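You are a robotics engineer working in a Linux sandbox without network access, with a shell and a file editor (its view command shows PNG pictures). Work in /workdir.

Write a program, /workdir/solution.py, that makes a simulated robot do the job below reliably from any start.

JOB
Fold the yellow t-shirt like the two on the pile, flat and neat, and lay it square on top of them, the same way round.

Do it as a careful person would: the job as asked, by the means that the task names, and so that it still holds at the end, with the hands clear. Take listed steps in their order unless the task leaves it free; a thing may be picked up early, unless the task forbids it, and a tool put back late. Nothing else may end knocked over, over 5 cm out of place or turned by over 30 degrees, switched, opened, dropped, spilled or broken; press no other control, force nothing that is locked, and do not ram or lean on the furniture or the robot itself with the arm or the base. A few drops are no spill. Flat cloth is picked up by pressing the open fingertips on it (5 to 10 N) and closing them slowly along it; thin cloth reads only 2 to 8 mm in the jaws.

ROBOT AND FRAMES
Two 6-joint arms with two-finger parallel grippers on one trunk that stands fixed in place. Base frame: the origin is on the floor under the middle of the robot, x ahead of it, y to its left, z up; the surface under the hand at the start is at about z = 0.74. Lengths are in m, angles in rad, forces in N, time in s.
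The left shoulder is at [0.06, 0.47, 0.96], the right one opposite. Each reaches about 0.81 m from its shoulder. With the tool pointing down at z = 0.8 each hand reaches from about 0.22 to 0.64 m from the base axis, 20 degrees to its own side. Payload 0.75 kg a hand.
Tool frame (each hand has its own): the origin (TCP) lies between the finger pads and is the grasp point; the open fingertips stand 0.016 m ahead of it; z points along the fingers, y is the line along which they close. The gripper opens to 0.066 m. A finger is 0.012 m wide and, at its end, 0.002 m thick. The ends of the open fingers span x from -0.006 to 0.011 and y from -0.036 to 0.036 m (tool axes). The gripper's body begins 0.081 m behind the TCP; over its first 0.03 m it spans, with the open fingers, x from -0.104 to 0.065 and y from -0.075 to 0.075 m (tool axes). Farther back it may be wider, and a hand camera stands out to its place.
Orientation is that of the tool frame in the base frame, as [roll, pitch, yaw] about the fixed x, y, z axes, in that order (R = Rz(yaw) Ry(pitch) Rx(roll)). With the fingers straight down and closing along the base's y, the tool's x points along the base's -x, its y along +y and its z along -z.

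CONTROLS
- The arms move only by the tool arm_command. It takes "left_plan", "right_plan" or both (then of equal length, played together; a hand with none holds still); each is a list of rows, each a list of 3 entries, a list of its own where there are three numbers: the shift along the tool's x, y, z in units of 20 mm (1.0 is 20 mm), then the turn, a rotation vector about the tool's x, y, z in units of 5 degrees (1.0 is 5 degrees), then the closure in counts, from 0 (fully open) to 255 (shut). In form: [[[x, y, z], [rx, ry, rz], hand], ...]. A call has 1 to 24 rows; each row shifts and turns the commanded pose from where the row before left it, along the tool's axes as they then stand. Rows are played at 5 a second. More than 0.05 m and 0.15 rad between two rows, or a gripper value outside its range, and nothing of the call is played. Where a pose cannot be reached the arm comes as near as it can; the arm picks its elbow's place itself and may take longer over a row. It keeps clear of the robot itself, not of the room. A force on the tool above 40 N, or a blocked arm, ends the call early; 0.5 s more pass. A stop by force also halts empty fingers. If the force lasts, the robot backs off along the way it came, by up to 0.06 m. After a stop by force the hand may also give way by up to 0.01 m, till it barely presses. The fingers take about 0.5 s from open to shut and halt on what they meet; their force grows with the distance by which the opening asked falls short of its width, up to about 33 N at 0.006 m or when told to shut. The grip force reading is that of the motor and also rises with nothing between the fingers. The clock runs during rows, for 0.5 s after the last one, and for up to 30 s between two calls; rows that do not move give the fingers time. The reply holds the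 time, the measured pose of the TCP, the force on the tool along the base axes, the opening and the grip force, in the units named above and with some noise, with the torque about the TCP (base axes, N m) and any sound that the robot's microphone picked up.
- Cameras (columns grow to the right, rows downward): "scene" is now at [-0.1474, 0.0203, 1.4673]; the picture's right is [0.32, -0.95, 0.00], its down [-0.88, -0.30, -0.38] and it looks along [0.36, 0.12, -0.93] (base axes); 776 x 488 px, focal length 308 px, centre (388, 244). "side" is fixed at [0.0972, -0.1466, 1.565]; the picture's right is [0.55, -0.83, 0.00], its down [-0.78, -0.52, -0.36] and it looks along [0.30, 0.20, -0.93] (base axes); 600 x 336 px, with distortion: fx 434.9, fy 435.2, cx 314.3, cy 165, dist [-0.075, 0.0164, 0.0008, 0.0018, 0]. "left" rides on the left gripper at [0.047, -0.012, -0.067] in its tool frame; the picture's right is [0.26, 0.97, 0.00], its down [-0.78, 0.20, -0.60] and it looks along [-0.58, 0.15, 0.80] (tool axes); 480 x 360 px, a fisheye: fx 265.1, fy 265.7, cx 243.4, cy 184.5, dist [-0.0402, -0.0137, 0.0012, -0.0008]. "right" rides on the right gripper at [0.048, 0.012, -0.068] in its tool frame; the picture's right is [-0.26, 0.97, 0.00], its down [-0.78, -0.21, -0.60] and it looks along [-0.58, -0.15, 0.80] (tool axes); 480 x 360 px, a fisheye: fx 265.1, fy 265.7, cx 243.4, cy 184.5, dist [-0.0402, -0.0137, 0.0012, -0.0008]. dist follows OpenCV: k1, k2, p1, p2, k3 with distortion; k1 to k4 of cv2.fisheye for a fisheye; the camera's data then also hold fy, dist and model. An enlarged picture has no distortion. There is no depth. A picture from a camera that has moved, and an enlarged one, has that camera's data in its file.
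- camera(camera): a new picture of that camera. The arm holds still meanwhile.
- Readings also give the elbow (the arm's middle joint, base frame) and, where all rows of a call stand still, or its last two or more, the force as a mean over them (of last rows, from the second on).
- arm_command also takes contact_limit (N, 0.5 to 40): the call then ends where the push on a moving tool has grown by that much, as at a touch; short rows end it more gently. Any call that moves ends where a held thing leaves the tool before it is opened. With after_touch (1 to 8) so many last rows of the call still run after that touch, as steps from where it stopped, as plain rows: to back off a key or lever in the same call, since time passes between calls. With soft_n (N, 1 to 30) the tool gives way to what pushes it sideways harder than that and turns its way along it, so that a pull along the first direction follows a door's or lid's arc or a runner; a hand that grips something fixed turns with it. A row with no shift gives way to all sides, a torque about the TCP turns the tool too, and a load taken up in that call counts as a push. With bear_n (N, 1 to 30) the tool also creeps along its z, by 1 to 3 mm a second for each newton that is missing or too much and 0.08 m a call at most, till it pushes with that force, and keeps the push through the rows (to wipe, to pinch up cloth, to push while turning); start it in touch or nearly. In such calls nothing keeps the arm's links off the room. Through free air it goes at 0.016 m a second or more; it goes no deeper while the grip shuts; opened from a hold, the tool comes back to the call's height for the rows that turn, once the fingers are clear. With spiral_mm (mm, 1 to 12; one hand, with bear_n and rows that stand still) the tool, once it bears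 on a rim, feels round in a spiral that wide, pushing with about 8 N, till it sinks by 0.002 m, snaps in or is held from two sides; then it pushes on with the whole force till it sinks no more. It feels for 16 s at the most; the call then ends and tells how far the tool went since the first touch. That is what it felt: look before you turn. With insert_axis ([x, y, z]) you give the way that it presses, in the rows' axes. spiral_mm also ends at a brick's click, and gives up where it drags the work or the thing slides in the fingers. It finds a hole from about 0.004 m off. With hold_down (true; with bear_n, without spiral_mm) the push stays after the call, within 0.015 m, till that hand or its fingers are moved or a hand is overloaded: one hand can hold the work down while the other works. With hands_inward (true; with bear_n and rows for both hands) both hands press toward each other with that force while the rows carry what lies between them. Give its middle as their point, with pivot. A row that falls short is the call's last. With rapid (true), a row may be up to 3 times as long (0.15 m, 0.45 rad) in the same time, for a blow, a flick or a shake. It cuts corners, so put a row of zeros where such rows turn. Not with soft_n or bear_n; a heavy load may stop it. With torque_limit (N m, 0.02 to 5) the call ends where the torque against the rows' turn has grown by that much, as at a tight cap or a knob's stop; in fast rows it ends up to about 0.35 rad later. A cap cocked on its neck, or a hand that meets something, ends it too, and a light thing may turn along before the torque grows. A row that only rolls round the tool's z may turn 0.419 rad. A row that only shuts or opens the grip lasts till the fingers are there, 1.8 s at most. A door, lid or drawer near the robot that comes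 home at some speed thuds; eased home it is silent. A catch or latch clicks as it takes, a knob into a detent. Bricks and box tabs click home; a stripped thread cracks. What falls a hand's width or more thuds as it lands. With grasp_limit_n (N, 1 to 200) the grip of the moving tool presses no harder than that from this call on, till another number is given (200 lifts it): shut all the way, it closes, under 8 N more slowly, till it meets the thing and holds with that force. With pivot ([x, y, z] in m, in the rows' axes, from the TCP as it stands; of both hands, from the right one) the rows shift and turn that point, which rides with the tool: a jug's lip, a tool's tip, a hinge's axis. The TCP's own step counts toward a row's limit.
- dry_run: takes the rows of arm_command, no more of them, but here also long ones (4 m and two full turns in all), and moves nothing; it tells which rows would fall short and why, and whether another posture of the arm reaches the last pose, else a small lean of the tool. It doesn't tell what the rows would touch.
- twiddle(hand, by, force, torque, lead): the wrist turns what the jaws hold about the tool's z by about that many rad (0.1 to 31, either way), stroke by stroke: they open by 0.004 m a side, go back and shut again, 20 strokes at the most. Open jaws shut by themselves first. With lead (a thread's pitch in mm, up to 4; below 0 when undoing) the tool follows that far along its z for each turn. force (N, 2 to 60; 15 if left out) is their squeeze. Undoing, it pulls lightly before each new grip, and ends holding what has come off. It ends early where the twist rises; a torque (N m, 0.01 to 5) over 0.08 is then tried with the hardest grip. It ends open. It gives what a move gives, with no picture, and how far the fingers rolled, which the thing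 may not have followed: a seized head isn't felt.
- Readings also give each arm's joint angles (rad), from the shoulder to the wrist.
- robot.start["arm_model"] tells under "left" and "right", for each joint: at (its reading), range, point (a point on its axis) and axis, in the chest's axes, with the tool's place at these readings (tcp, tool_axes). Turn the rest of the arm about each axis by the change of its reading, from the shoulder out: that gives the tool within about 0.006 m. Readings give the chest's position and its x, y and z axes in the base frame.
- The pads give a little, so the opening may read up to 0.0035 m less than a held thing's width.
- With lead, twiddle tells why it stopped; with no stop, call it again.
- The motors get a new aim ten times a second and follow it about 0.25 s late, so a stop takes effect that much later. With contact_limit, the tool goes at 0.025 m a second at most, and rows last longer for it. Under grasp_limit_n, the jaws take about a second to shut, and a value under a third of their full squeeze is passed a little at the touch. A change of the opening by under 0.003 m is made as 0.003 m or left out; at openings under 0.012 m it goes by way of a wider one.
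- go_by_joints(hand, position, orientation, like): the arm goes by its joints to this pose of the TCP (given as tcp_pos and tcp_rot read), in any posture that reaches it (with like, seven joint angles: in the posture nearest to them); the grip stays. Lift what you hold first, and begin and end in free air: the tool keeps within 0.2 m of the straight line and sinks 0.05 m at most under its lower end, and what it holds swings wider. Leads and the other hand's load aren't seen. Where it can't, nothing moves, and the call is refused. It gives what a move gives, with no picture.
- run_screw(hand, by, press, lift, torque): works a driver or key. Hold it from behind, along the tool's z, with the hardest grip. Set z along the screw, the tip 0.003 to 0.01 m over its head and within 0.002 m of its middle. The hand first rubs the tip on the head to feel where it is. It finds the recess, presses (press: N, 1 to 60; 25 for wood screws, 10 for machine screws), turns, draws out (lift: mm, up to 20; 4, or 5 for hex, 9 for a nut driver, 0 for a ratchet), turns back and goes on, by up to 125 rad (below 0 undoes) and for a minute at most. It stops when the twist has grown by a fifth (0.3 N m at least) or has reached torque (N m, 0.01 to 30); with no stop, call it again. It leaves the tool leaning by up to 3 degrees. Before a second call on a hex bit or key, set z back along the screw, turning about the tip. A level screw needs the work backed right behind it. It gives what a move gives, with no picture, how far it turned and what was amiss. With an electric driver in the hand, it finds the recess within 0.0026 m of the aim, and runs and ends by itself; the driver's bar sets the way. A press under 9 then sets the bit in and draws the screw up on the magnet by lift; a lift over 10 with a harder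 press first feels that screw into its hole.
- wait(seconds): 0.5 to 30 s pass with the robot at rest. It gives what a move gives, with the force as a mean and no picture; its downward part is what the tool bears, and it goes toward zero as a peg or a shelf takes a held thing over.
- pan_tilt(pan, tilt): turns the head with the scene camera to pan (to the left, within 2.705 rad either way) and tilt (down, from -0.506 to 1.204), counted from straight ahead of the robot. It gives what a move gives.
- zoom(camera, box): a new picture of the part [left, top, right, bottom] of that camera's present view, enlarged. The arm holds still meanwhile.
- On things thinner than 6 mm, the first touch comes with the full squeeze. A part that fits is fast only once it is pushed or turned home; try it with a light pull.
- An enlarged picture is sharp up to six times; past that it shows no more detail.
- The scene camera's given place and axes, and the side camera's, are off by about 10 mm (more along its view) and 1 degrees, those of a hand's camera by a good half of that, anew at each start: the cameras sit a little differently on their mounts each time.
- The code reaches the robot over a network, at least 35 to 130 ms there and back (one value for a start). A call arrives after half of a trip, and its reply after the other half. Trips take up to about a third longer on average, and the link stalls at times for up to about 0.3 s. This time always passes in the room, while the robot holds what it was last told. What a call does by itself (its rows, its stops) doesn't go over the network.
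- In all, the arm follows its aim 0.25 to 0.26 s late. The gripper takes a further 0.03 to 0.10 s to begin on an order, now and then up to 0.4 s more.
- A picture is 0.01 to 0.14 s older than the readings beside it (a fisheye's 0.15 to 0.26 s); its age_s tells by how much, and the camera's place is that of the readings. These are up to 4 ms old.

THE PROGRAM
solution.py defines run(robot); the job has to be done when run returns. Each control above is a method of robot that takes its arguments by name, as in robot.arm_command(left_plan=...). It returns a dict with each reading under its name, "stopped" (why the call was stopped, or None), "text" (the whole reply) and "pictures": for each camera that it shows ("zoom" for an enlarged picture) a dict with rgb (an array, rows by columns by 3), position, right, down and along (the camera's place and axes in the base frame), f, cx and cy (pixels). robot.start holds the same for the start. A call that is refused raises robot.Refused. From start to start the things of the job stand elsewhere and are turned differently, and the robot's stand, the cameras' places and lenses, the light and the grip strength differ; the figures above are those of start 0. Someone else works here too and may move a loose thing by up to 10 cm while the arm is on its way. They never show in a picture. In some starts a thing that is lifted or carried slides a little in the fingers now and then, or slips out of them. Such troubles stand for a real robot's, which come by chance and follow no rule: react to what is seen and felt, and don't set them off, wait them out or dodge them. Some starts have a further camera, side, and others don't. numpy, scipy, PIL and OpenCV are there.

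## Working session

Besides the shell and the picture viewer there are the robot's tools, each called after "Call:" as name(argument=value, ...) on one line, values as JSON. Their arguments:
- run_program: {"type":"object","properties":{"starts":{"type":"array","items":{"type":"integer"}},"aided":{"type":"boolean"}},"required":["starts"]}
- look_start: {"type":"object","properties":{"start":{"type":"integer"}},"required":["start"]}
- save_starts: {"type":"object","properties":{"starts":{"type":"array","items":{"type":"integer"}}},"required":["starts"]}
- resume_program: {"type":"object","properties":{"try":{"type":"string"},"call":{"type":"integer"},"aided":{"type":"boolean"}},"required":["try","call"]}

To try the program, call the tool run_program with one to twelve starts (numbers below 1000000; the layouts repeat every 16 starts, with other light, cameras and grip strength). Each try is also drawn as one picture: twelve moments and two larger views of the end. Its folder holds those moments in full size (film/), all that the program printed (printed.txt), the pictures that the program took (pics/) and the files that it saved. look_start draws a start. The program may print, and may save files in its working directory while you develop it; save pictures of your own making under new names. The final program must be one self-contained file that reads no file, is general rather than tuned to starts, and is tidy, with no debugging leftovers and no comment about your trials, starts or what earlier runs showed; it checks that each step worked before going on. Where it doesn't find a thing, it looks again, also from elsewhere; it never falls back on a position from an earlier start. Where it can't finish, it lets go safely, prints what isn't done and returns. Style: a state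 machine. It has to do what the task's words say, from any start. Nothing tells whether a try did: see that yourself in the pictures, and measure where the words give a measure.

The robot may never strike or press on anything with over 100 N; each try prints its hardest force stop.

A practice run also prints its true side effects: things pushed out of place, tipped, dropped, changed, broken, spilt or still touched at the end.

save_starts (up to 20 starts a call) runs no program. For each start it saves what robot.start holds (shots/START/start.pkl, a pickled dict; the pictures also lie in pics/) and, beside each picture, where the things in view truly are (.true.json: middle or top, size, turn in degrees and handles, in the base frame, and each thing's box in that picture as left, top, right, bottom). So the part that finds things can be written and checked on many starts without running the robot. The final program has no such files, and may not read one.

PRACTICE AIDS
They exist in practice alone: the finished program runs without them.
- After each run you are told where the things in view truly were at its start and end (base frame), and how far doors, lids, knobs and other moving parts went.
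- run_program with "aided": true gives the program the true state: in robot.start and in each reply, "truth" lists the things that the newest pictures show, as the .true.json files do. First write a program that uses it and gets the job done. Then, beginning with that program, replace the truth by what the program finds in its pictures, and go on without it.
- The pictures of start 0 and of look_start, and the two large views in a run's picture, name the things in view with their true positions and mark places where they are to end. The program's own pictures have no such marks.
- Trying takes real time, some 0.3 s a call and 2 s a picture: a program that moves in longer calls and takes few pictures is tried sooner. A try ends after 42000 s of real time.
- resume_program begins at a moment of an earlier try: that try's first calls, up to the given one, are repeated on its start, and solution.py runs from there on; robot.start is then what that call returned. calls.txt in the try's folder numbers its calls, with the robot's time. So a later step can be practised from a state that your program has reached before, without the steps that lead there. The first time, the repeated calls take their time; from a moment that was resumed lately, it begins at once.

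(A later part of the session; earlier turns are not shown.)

Call:
run_program(starts=[374,375,376,377,378,379,380,381,382,383,384,385], aided=true)

```text
start 374: the program ran to its end; ended at 115 s after 80 calls; force stops 0; side effects: none; picture: runs/099_start374/film.png
truly, at the start (base frame, m): yellow t-shirt middle [0.414, 0.078, 0.763], its own corners (two of the hem, then the upper outer ends) [[0.341, 0.023, 0.742], [0.429, -0.001, 0.755], [0.501, 0.02, 0.751], [0.341, 0.156, 0.741]], the middle of its top edge [0.526, 0.091, 0.755], 24% lying open; folded blue t-shirt middle [0.403, -0.187, 0.77], turned -103.0 degrees; folded red t-shirt middle [0.407, -0.183, 0.75], turned -106.0 degrees
truly, at the end (base frame, m): yellow t-shirt middle [0.391, -0.182, 0.794], its own corners (two of the hem, then the upper outer ends) [[0.454, -0.083, 0.777], [0.459, -0.235, 0.788], [0.447, -0.151, 0.8], [0.413, -0.155, 0.786]], the middle of its top edge [0.492, -0.204, 0.782], 30% lying open; folded blue t-shirt middle [0.403, -0.187, 0.77], turned -103.0 degrees
The shirt lies folded on the pile.

start 375: the program ran to its end; ended at 159 s after 107 calls; force stops 0; side effects: none; picture: runs/099_start375/film.png
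truly, at the start (base frame, m): yellow t-shirt middle [0.396, -0.179, 0.763], its own corners (two of the hem, then the upper outer ends) [[0.31, -0.211, 0.742], [0.388, -0.259, 0.755], [0.463, -0.259, 0.752], [0.348, -0.083, 0.741]], the middle of its top edge [0.507, -0.198, 0.755], 24% lying open; folded blue t-shirt middle [0.415, -0.45, 0.77], turned -96.0 degrees; folded red t-shirt middle [0.42, -0.445, 0.75], turned -99.0 degrees
truly, at the end (base frame, m): yellow t-shirt middle [0.405, -0.472, 0.795], its own corners (two of the hem, then the upper outer ends) [[0.442, -0.432, 0.791], [0.468, -0.508, 0.782], [0.46, -0.532, 0.782], [0.432, -0.499, 0.811]], the middle of its top edge [0.524, -0.452, 0.785], 32% lying open; folded blue t-shirt middle [0.422, -0.459, 0.77], turned -91.0 degrees; folded red t-shirt middle [0.427, -0.459, 0.75], turned -92.0 degrees
The shirt lies folded on the pile.

start 376: the program ran to its end; ended at 176 s after 118 calls; force stops 0; side effects: none; picture: runs/099_start376/film.png
truly, at the start (base frame, m): yellow t-shirt middle [0.36, 0.118, 0.763], its own corners (two of the hem, then the upper outer ends) [[0.277, 0.079, 0.742], [0.359, 0.038, 0.755], [0.434, 0.045, 0.752], [0.302, 0.209, 0.741]], the middle of its top edge [0.472, 0.11, 0.755], 24% lying open; folded blue t-shirt middle [0.418, -0.145, 0.77], turned -108.0 degrees; folded red t-shirt middle [0.422, -0.142, 0.75], turned -111.0 degrees
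truly, at the end (base frame, m): yellow t-shirt middle [0.42, -0.142, 0.793], its own corners (two of the hem, then the upper outer ends) [[0.511, -0.093, 0.784], [0.464, -0.225, 0.786], [0.482, -0.107, 0.801], [0.46, -0.172, 0.791]], the middle of its top edge [0.511, -0.192, 0.778], 29% lying open
The shirt lies folded on the pile.

start 377: the program ran to its end; ended at 121 s after 84 calls; force stops 0; side effects: none; picture: runs/099_start377/film.png
truly, at the start (base frame, m): yellow t-shirt middle [0.379, -0.071, 0.763], its own corners (two of the hem, then the upper outer ends) [[0.293, -0.102, 0.742], [0.37, -0.151, 0.755], [0.445, -0.151, 0.752], [0.331, 0.025, 0.741]], the middle of its top edge [0.489, -0.091, 0.755], 24% lying open; folded blue t-shirt middle [0.375, -0.293, 0.77], turned -79.0 degrees; folded red t-shirt middle [0.379, -0.283, 0.75], turned -81.0 degrees
truly, at the end (base frame, m): yellow t-shirt middle [0.373, -0.288, 0.796], its own corners (two of the hem, then the upper outer ends) [[0.442, -0.231, 0.784], [0.461, -0.316, 0.785], [0.383, -0.245, 0.813], [0.394, -0.271, 0.792]], the middle of its top edge [0.471, -0.275, 0.78], 26% lying open; folded blue t-shirt middle [0.375, -0.293, 0.77], turned -79.0 degrees; folded red t-shirt middle [0.379, -0.283, 0.75], turned -81.0 degrees
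open_heap failed: the shirt lies out of reach
The shirt lies folded on the pile.

start 378: the program ran to its end; ended at 232 s after 158 calls; force stops 0; side effects: none; picture: runs/099_start378/film.png
truly, at the start (base frame, m): yellow t-shirt middle [0.506, -0.108, 0.763], its own corners (two of the hem, then the upper outer ends) [[0.456, -0.032, 0.742], [0.426, -0.118, 0.755], [0.444, -0.191, 0.751], [0.589, -0.039, 0.741]], the middle of its top edge [0.513, -0.22, 0.755], 24% lying open; folded blue t-shirt middle [0.356, -0.332, 0.77], turned -130.0 degrees; folded red t-shirt middle [0.365, -0.331, 0.75], turned -133.0 degrees
truly, at the end (base frame, m): yellow t-shirt middle [0.367, -0.333, 0.795], its own corners (two of the hem, then the upper outer ends) [[0.406, -0.318, 0.784], [0.395, -0.307, 0.797], [0.443, -0.398, 0.751], [0.391, -0.349, 0.802]], the middle of its top edge [0.475, -0.372, 0.746], 30% lying open; folded blue t-shirt middle [0.356, -0.332, 0.77], turned -130.0 degrees; folded red t-shirt middle [0.365, -0.331, 0.75], turned -133.0 degrees
open_heap failed: the shirt lies out of reach
Not done: the shirt on the pile is not folded neatly.

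start 379: the program ran to its end; ended at 138 s after 93 calls; force stops 1, the hardest at 40 N; side effects: none; picture: runs/099_start379/film.png
truly, at the start (base frame, m): yellow t-shirt middle [0.419, 0.001, 0.763], its own corners (two of the hem, then the upper outer ends) [[0.33, 0.018, 0.742], [0.371, -0.064, 0.755], [0.435, -0.102, 0.752], [0.428, 0.108, 0.741]], the middle of its top edge [0.504, -0.073, 0.755], 24% lying open; folded blue t-shirt middle [0.34, -0.284, 0.77], turned -104.0 degrees; folded red t-shirt middle [0.344, -0.281, 0.75], turned -106.0 degrees
truly, at the end (base frame, m): yellow t-shirt middle [0.339, -0.279, 0.794], its own corners (two of the hem, then the upper outer ends) [[0.428, -0.26, 0.788], [0.404, -0.363, 0.784], [0.389, -0.256, 0.799], [0.381, -0.282, 0.785]], the middle of its top edge [0.431, -0.318, 0.782], 29% lying open; folded blue t-shirt middle [0.346, -0.281, 0.77], turned -104.0 degrees; folded red t-shirt middle [0.349, -0.285, 0.75], turned -106.0 degrees
The shirt lies folded on the pile.

start 380: the program ran to its end; ended at 289 s after 177 calls; force stops 1, the hardest at 40 N; side effects: none; picture: runs/099_start380/film.png
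truly, at the start (base frame, m): yellow t-shirt middle [0.398, 0.009, 0.763], its own corners (two of the hem, then the upper outer ends) [[0.308, 0.024, 0.742], [0.352, -0.057, 0.755], [0.418, -0.093, 0.752], [0.403, 0.117, 0.741]], the middle of its top edge [0.486, -0.062, 0.755], 24% lying open; folded blue t-shirt middle [0.447, -0.284, 0.77], turned -83.0 degrees; folded red t-shirt middle [0.452, -0.275, 0.75], turned -85.0 degrees
truly, at the end (base frame, m): yellow t-shirt middle [0.44, -0.294, 0.793], its own corners (two of the hem, then the upper outer ends) [[0.5, -0.237, 0.793], [0.546, -0.366, 0.786], [0.435, -0.255, 0.805], [0.493, -0.256, 0.791]], the middle of its top edge [0.542, -0.299, 0.784], 30% lying open; folded blue t-shirt middle [0.445, -0.298, 0.77], turned -79.0 degrees; folded red t-shirt middle [0.45, -0.293, 0.75], turned -81.0 degrees
unfold_side failed: stopped in row 3 (right hand): the force on the tool passed its limit at 40 N (the readings are from after the stop); the commanded pose is now the measured one
The shirt lies folded on the pile.

start 381: the program ran to its end; ended at 115 s after 83 calls; force stops 0; side effects: none; picture: runs/099_start381/film.png
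truly, at the start (base frame, m): yellow t-shirt middle [0.327, 0.021, 0.763], its own corners (two of the hem, then the upper outer ends) [[0.236, 0.013, 0.742], [0.298, -0.055, 0.755], [0.37, -0.074, 0.752], [0.305, 0.126, 0.741]], the middle of its top edge [0.429, -0.027, 0.755], 24% lying open; folded blue t-shirt middle [0.348, -0.272, 0.77], turned -72.0 degrees; folded red t-shirt middle [0.351, -0.261, 0.75], turned -75.0 degrees
truly, at the end (base frame, m): yellow t-shirt middle [0.34, -0.27, 0.794], its own corners (two of the hem, then the upper outer ends) [[0.408, -0.212, 0.79], [0.425, -0.302, 0.794], [0.387, -0.24, 0.793], [0.366, -0.257, 0.785]], the middle of its top edge [0.427, -0.223, 0.787], 28% lying open; folded blue t-shirt middle [0.348, -0.272, 0.77], turned -72.0 degrees; folded red t-shirt middle [0.351, -0.261, 0.75], turned -75.0 degrees
The shirt lies folded on the pile.

start 382: the program ran to its end; ended at 117 s after 84 calls; force stops 1, the hardest at 53 N; side effects: none; picture: runs/099_start382/film.png
truly, at the start (base frame, m): yellow t-shirt middle [0.432, -0.044, 0.763], its own corners (two of the hem, then the upper outer ends) [[0.341, -0.05, 0.742], [0.401, -0.119, 0.755], [0.471, -0.138, 0.753], [0.413, 0.062, 0.741]], the middle of its top edge [0.532, -0.095, 0.755], 23% lying open; folded blue t-shirt middle [0.449, -0.237, 0.77], turned -83.0 degrees; folded red t-shirt middle [0.454, -0.228, 0.75], turned -85.0 degrees
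truly, at the end (base frame, m): yellow t-shirt middle [0.445, -0.237, 0.795], its own corners (two of the hem, then the upper outer ends) [[0.501, -0.209, 0.79], [0.527, -0.283, 0.786], [0.486, -0.189, 0.807], [0.486, -0.237, 0.8]], the middle of its top edge [0.543, -0.24, 0.782], 28% lying open; folded blue t-shirt middle [0.449, -0.237, 0.77], turned -83.0 degrees; folded red t-shirt middle [0.454, -0.228, 0.75], turned -85.0 degrees
open_heap failed: the shirt lies out of reach
The shirt lies folded on the pile.

start 383: the program ran to its end; ended at 111 s after 78 calls; force stops 0; side effects: none; picture: runs/099_start383/film.png
truly, at the start (base frame, m): yellow t-shirt middle [0.399, 0.098, 0.763], its own corners (two of the hem, then the upper outer ends) [[0.309, 0.112, 0.742], [0.353, 0.031, 0.755], [0.419, -0.005, 0.752], [0.404, 0.205, 0.741]], the middle of its top edge [0.487, 0.027, 0.755], 24% lying open; folded blue t-shirt middle [0.439, -0.136, 0.77], turned -84.0 degrees; folded red t-shirt middle [0.444, -0.128, 0.75], turned -86.0 degrees
truly, at the end (base frame, m): yellow t-shirt middle [0.441, -0.139, 0.794], its own corners (two of the hem, then the upper outer ends) [[0.486, -0.107, 0.791], [0.5, -0.226, 0.759], [0.507, -0.144, 0.786], [0.468, -0.136, 0.792]], the middle of its top edge [0.544, -0.106, 0.771], 33% lying open
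The shirt lies folded on the pile.

start 384: the program ran to its end; ended at 256 s after 165 calls; force stops 1, the hardest at 50 N; side effects: none; picture: runs/099_start384/film.png
truly, at the start (base frame, m): yellow t-shirt middle [0.369, -0.062, 0.763], its own corners (two of the hem, then the upper outer ends) [[0.282, -0.093, 0.742], [0.359, -0.142, 0.755], [0.434, -0.143, 0.752], [0.322, 0.035, 0.741]], the middle of its top edge [0.479, -0.083, 0.755], 24% lying open; folded blue t-shirt middle [0.355, -0.246, 0.77], turned -97.0 degrees; folded red t-shirt middle [0.36, -0.241, 0.75], turned -100.0 degrees
truly, at the end (base frame, m): yellow t-shirt middle [0.354, -0.246, 0.797], its own corners (two of the hem, then the upper outer ends) [[0.434, -0.18, 0.784], [0.412, -0.292, 0.792], [0.411, -0.263, 0.798], [0.406, -0.255, 0.793]], the middle of its top edge [0.448, -0.256, 0.782], 29% lying open; folded blue t-shirt middle [0.355, -0.246, 0.77], turned -97.0 degrees; folded red t-shirt middle [0.36, -0.241, 0.75], turned -100.0 degrees
open_heap failed: the shirt lies out of reach
The shirt lies folded on the pile.

start 385: the program ran to its end; ended at 147 s after 101 calls; force stops 0; side effects: none; picture: runs/099_start385/film.png
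truly, at the start (base frame, m): yellow t-shirt middle [0.421, -0.038, 0.763], its own corners (two of the hem, then the upper outer ends) [[0.33, -0.032, 0.742], [0.38, -0.108, 0.755], [0.449, -0.139, 0.752], [0.416, 0.069, 0.741]], the middle of its top edge [0.514, -0.102, 0.755], 23% lying open; folded blue t-shirt middle [0.505, -0.319, 0.77], turned -74.0 degrees; folded red t-shirt middle [0.509, -0.309, 0.75], turned -77.0 degrees
truly, at the end (base frame, m): yellow t-shirt middle [0.494, -0.329, 0.794], its own corners (two of the hem, then the upper outer ends) [[0.572, -0.279, 0.793], [0.59, -0.333, 0.787], [0.532, -0.29, 0.792], [0.529, -0.387, 0.806]], the middle of its top edge [0.584, -0.298, 0.79], 26% lying open; folded blue t-shirt middle [0.506, -0.323, 0.77], turned -77.0 degrees; folded red t-shirt middle [0.51, -0.318, 0.75], turned -78.0 degrees
The shirt lies folded on the pile.
```

```bash
cd /workdir/dev; python3 truecmp.py 099 | cut -c1-230; cat > gal2.py <<'E'
"""strip and packet of each try of a dev run"""
import sys,glob,cv2,numpy as np
T=[]
for d in sorted(glob.glob(f'/workdir/runs/{sys.argv[1]}_*')):
    for pat in ('check_strip','check_pile'):
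        f=sorted(glob.glob(d+f'/v*_{pat}.jpg'))
        im=cv2.imread(f[-1]) if f else np.zeros((9,9,3),np.uint8); im=cv2.resize(im,(330,330),interpolation=cv2.INTER_AREA)
        if pat=='check_strip': im=im[:,70:260].copy()
        cv2.putText(im,d[-3:],(3,16),0,.6,(0,0,255),2); T.append(im)
T+=[T[0]*0,T[1]*0]*(-len(T)//2%3)
cv2.imwrite('/workdir/tmp/a.jpg',np.vstack([np.hstack(T[i:i+6]) for i in range(0,len(T),6)]))
E
python3 gal2.py 099; for r in ../runs/099_*; do echo ${r: -3} $(grep -E "   extra|   strip \[|bumps|taper" $r/log.txt | sed 's/   strip \(\[[^]]*\]\).*/\1/' | tr '\n' ' ' | cut -c1-420); done
```

```text
099_start374 [172] true u -113.0 89.0 v -93.0 95.0 size [202. 188.] collar w 175.0 fold w 170.0 centre [-2. 13.] | seen [17. 11.] [-14.   1.] [ 3. 12.] 2.0 0.010
099_start375 [169, 169] true u -86.0 91.0 v -103.0 95.0 size [177. 198.] collar w 168.0 fold w 171.0 centre [14. 17.] | seen [16. 24.] [-2. -7.] [15. 17.] -2.0 0.008
099_start376 [147, 163] no result
099_start377 [159] true u -86.0 75.0 v -101.0 87.0 size [161. 188.] collar w 143.0 fold w 159.0 centre [-5.  1.] | seen [-11.   8.] [ 4. -8.] [-7.  1.] -4.0 0.005
099_start378 [166, 166] true u -94.0 68.0 v -134.0 121.0 size [162. 255.] collar w 158.0 fold w 117.0 centre [-6. -9.] | seen [-8. 35.] [ -5. -23.] [-14.  12.] 19.0 0.008
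099_start379 [164, 164] true u -90.0 97.0 v -90.0 93.0 size [187. 183.] collar w 177.0 fold w 161.0 centre [0. 8.] | seen [10.  5.] [-1.  3.] [10.  8.] -7.0 0.004
099_start380 [158, 138, 180, 180] true u -95.0 95.0 v -94.0 77.0 size [190. 171.] collar w 174.0 fold w 177.0 centre [-4.  6.] | seen [21.  9.] [-13.  -7.] [8. 2.] -2.0 0.008
099_start381 [161] true u -80.0 80.0 v -100.0 92.0 size [160. 192.] collar w 143.0 fold w 154.0 centre [-4.  7.] | seen [ 6. 11.] [-3. -4.] [3. 7.] -4.0 0.011
099_start382 [165] true u -90.0 85.0 v -93.0 89.0 size [175. 182.] collar w 175.0 fold w 160.0 centre [-0.  4.] | seen [12.  4.] [-5.  0.] [7. 4.] -1.0 0.006
099_start383 [171] no result
099_start384 [176, 170] true u -103.0 81.0 v -94.0 83.0 size [184. 177.] collar w 182.0 fold w 160.0 centre [0. 1.] | seen [21.  9.] [-15.  -8.] [6. 1.] -0.0 0.005
099_start385 [163, 163] true u -85.0 88.0 v -82.0 100.0 size [173. 182.] collar w 173.0 fold w 150.0 centre [ 3. 13.] | seen [ 3. 11.] [ 1. -1.] [ 4. 10.] 4.0 0.011
true size diff, seen size diff, true/seen middle [ -1.2 -14.4  10.6  10.2   0.2   0.1] [12.8  7.6  9.6  5.4  5.4  3.8] bias sd [8.7 5.9]
374 extra [0.014 0.002] 0.1789705880784539 [0.172 0.372] bumps 0.002 off middle 0.012 taper 0.009
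375 extra [ 0.005 -0.002] 0.05161891025735599 [0.169 0.387] bumps 0.003 off middle 0.013 taper 0.026 [0.169 0.387] bumps 0.003 off middle 0.013 taper 0.026
376 extra [0.014 0.002] 0.18529765126138598 [0.147 0.37 ] bumps 0.005 off middle 0.001 taper 0.028 extra [ 0.008 -0.002] 0.18529765126138598 [0.163 0.373] bumps 0.005 off middle 0.011 taper 0.020
377 extra [0.014 0.002] 0.1789705880784539 [0.159 0.369] bumps 0.002 off middle 0.011 taper 0.021
378 extra [-0.001 -0.005] 0.014353010465177451 [0.166 0.373] bumps 0.015 off middle 0.005 taper 0.039 [0.166 0.373] bumps 0.017 off middle 0.005 taper 0.039
379 extra [0.014 0.002] 0.18529765126138598 [0.164 0.368] bumps 0.005 off middle 0.002 taper 0.005 [0.164 0.368] bumps 0.006 off middle 0.002 taper 0.005
380 extra [0.014 0.002] 0.1789705880784539 [0.158 0.373] bumps 0.001 off middle 0.015 taper 0.031 extra [ 0.008 -0.002] 0.18529765126138598 [0.138 0.374] bumps 0.009 off middle 0.005 taper 0.014 extra [ 0.008 -0.002] 0.1789705880784539 [0.18 0.376] bumps 0.004 off middle 0.013 taper 0.019 [0.18 0.376] bumps 0.004 off middle 0.013 taper 0.019
381 extra [0.014 0.002] 0.1789705880784539 [0.161 0.379] bumps 0.002 off middle 0.002 taper 0.009
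382 extra [0.014 0.002] 0.18529765126138598 [0.165 0.373] bumps 0.002 off middle 0.013 taper 0.007
383 extra [0.014 0.002] 0.18721783308278228 [0.171 0.371] bumps 0.015 off middle 0.004 taper 0.015
384 extra [0.014 0.002] 0.1789705880784539 [0.176 0.384] bumps 0.003 off middle 0.007 taper 0.015 extra [ 0.008 -0.002] 0.1789705880784539 [0.17 0.385] bumps 0.001 off middle 0.003 taper 0.008
385 extra [ 0.005 -0.002] 0.05161891025735599 [0.163 0.389] bumps 0.002 off middle 0.014 taper 0.015 [0.163 0.39 ] bumps 0.002 off middle 0.014 taper 0.015
```

View /workdir/tmp/a.jpg

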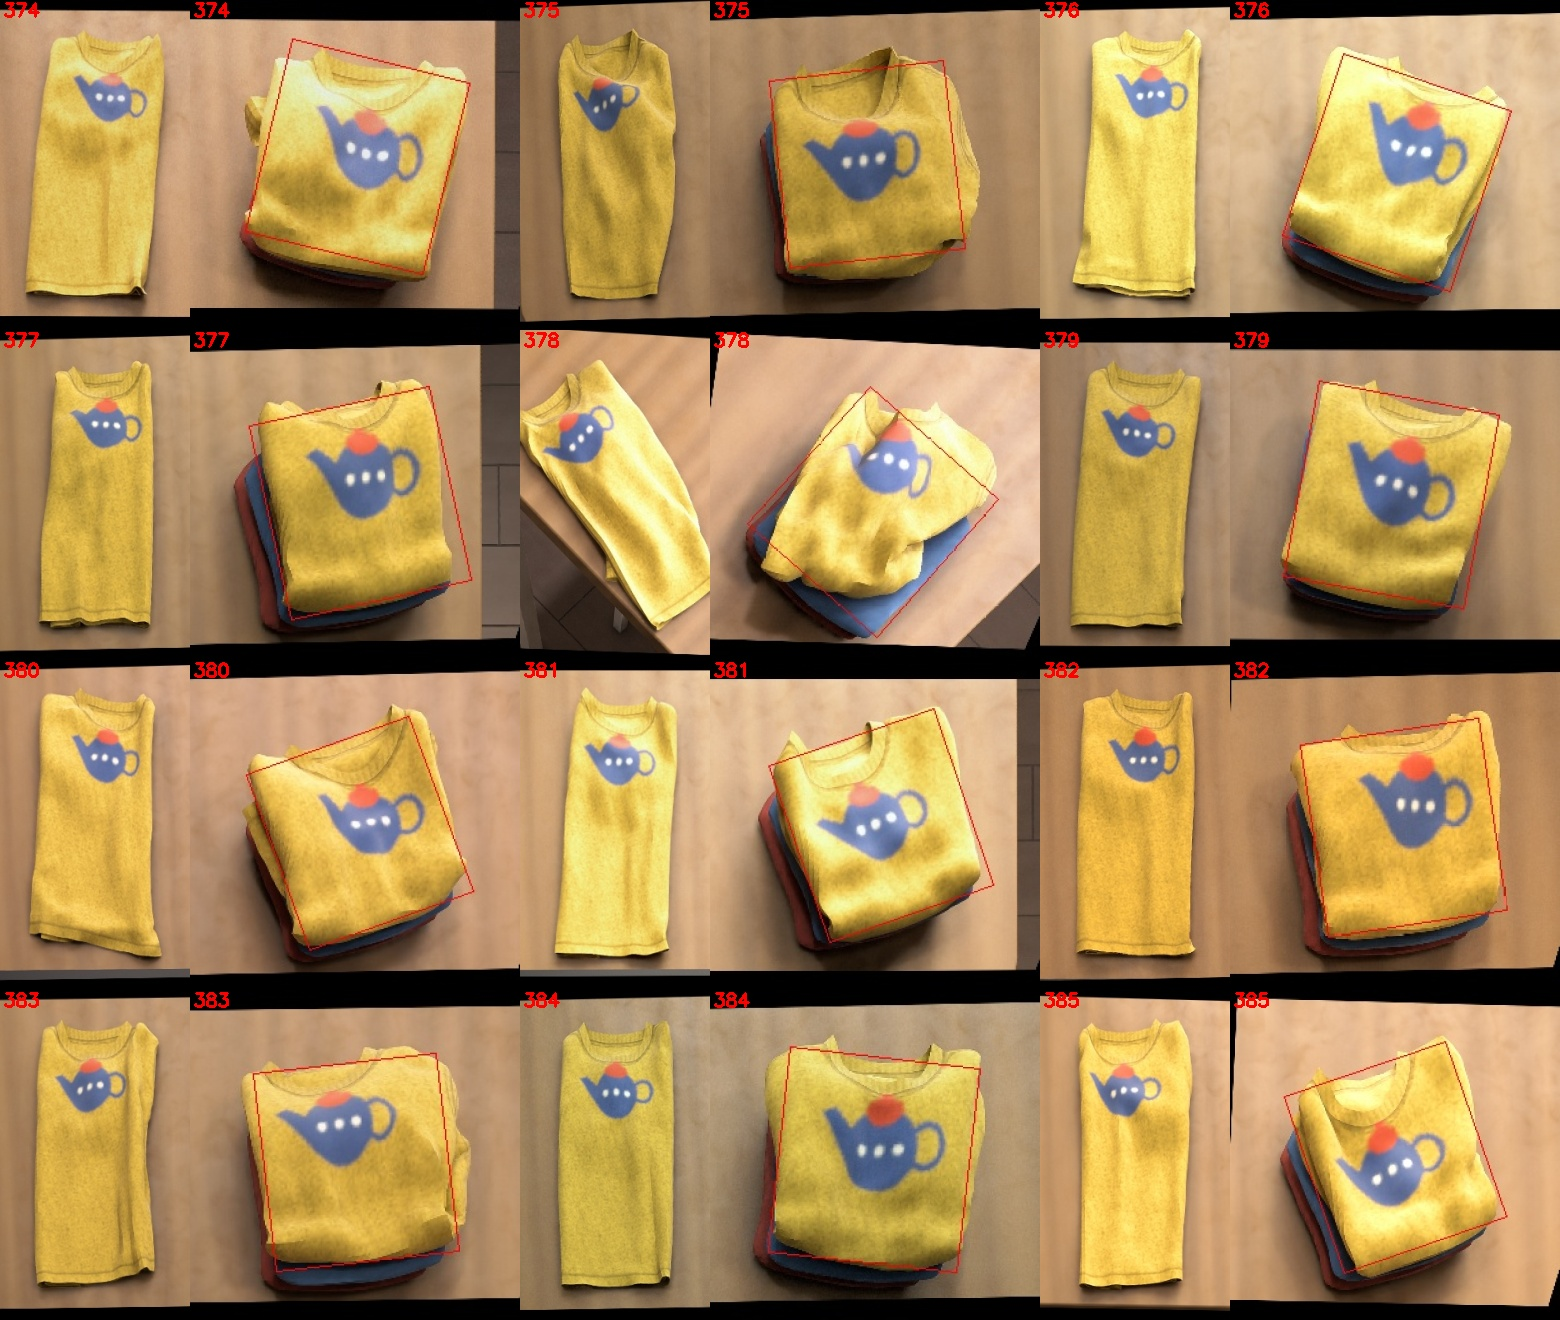

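```bash
cd /workdir/dev; ls; wc -l src/*
```

```text
__pycache__
allpics.py
border.py
both.py
build.py
ch1.py
ch2.py
cmp.py
colpr.py
combos.py
costs.py
creases.py
e1.py
e10.py
e11.py
e12.py
e13.py
e14.py
e2.py
e3.py
e4.py
e5.py
e6.py
e7.py
e8.py
e9.py
ed.py
ends.py
farends.py
farends2.py
farends3.py
fe4.py
fe5.py
fe6.py
feet.py
film.py
firsts.py
flare.py
flare2.py
flare3.py
folds.py
gal.py
gal2.py
halves.py
hangs.py
hv.py
isl.py
l10.py
l10b.py
l10c.py
l10d.py
l10e.py
last.sh
lastpics.py
lay10.py
layf.py
layouts.py
lib0.py
log.txt
meas.py
meas2.py
mock.py
moved.py
moved2.py
nb.py
off.py
opens.py
pick.py
pleats.py
r319.py
reach_heap.py
rehang.py
rej.py
rows.py
seq.sh
seqv.py
shape.py
shape2.py
shear.py
shear2.py
shifts.py
show.sh
skew.py
sol.py
solution_093.py
solution_096.py
spans.py
spots.py
spotstat.py
src
src_012
src_013
src_019
src_020
src_025
src_026
src_032
src_038
src_039
src_042
src_053
src_060
src_064
src_069
src_074
src_075
src_076
src_079
src_081
src_084
src_088
src_089
src_090
src_092
src_093
src_094
src_095
src_096
stack.py
stretch.py
strips.py
tab.pkl
tab.py
tables.py
touch.py
truecmp.py
truew.py
twist.py
v183.py
vs.py
wid2.py
wid3.py
widths.py
wrist.py
x336.py
x_cal.py
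x_e.py
x_par.py
x_pr.py
x_run.py
x_slide.py
x_spots.py
x_var.py
   365 src/a_base.py
   107 src/b_camera.py
   127 src/c_scene.py
   217 src/d_shirt.py
   300 src/e_plan.py
   794 src/f_machine.py
    95 src/z_debug.py
  2005 total
```

```bash
cd /workdir/dev; grep -n "TUCK_EXTRA\|STRIP_WIDTHS\|STACK_ASIDE\|LEEWAY\|BUMP" -r src | head -40
```

```text
src/e_plan.py:9:TUCK_EXTRA = np.array([0.014, 0.002])           # how much more cloth lies between the creases at the collar and the hem
src/e_plan.py:10:RETUCK_EXTRA = np.array([0.008, -0.002])        # the same where the shirt has been unfolded from a strip
src/e_plan.py:17:STACK_ASIDE = 0.002                             # how far toward the nearer hand this way runs
src/f_machine.py:11:STRIP_WIDTHS = (0.149, 0.175)                   # between which a good strip's width lies
src/f_machine.py:13:RETUCK_LEEWAY = 0.005                           # so much worse may a strip be each time that it is tucked again
src/f_machine.py:260:        aside = sides_for(frame.v)[nearer_hand(frame.origin)] * STACK_ASIDE - trailing
src/f_machine.py:500:        extra = TUCK_EXTRA if self.open_sides == SIDES else RETUCK_EXTRA
src/f_machine.py:526:        excess = max(STRIP_WIDTHS[0] - self.width, self.width - STRIP_WIDTHS[1],
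src/f_machine.py:528:        is_good = bumps < 0.015 and excess < RETUCK_LEEWAY * (self.tucks - 1)
```

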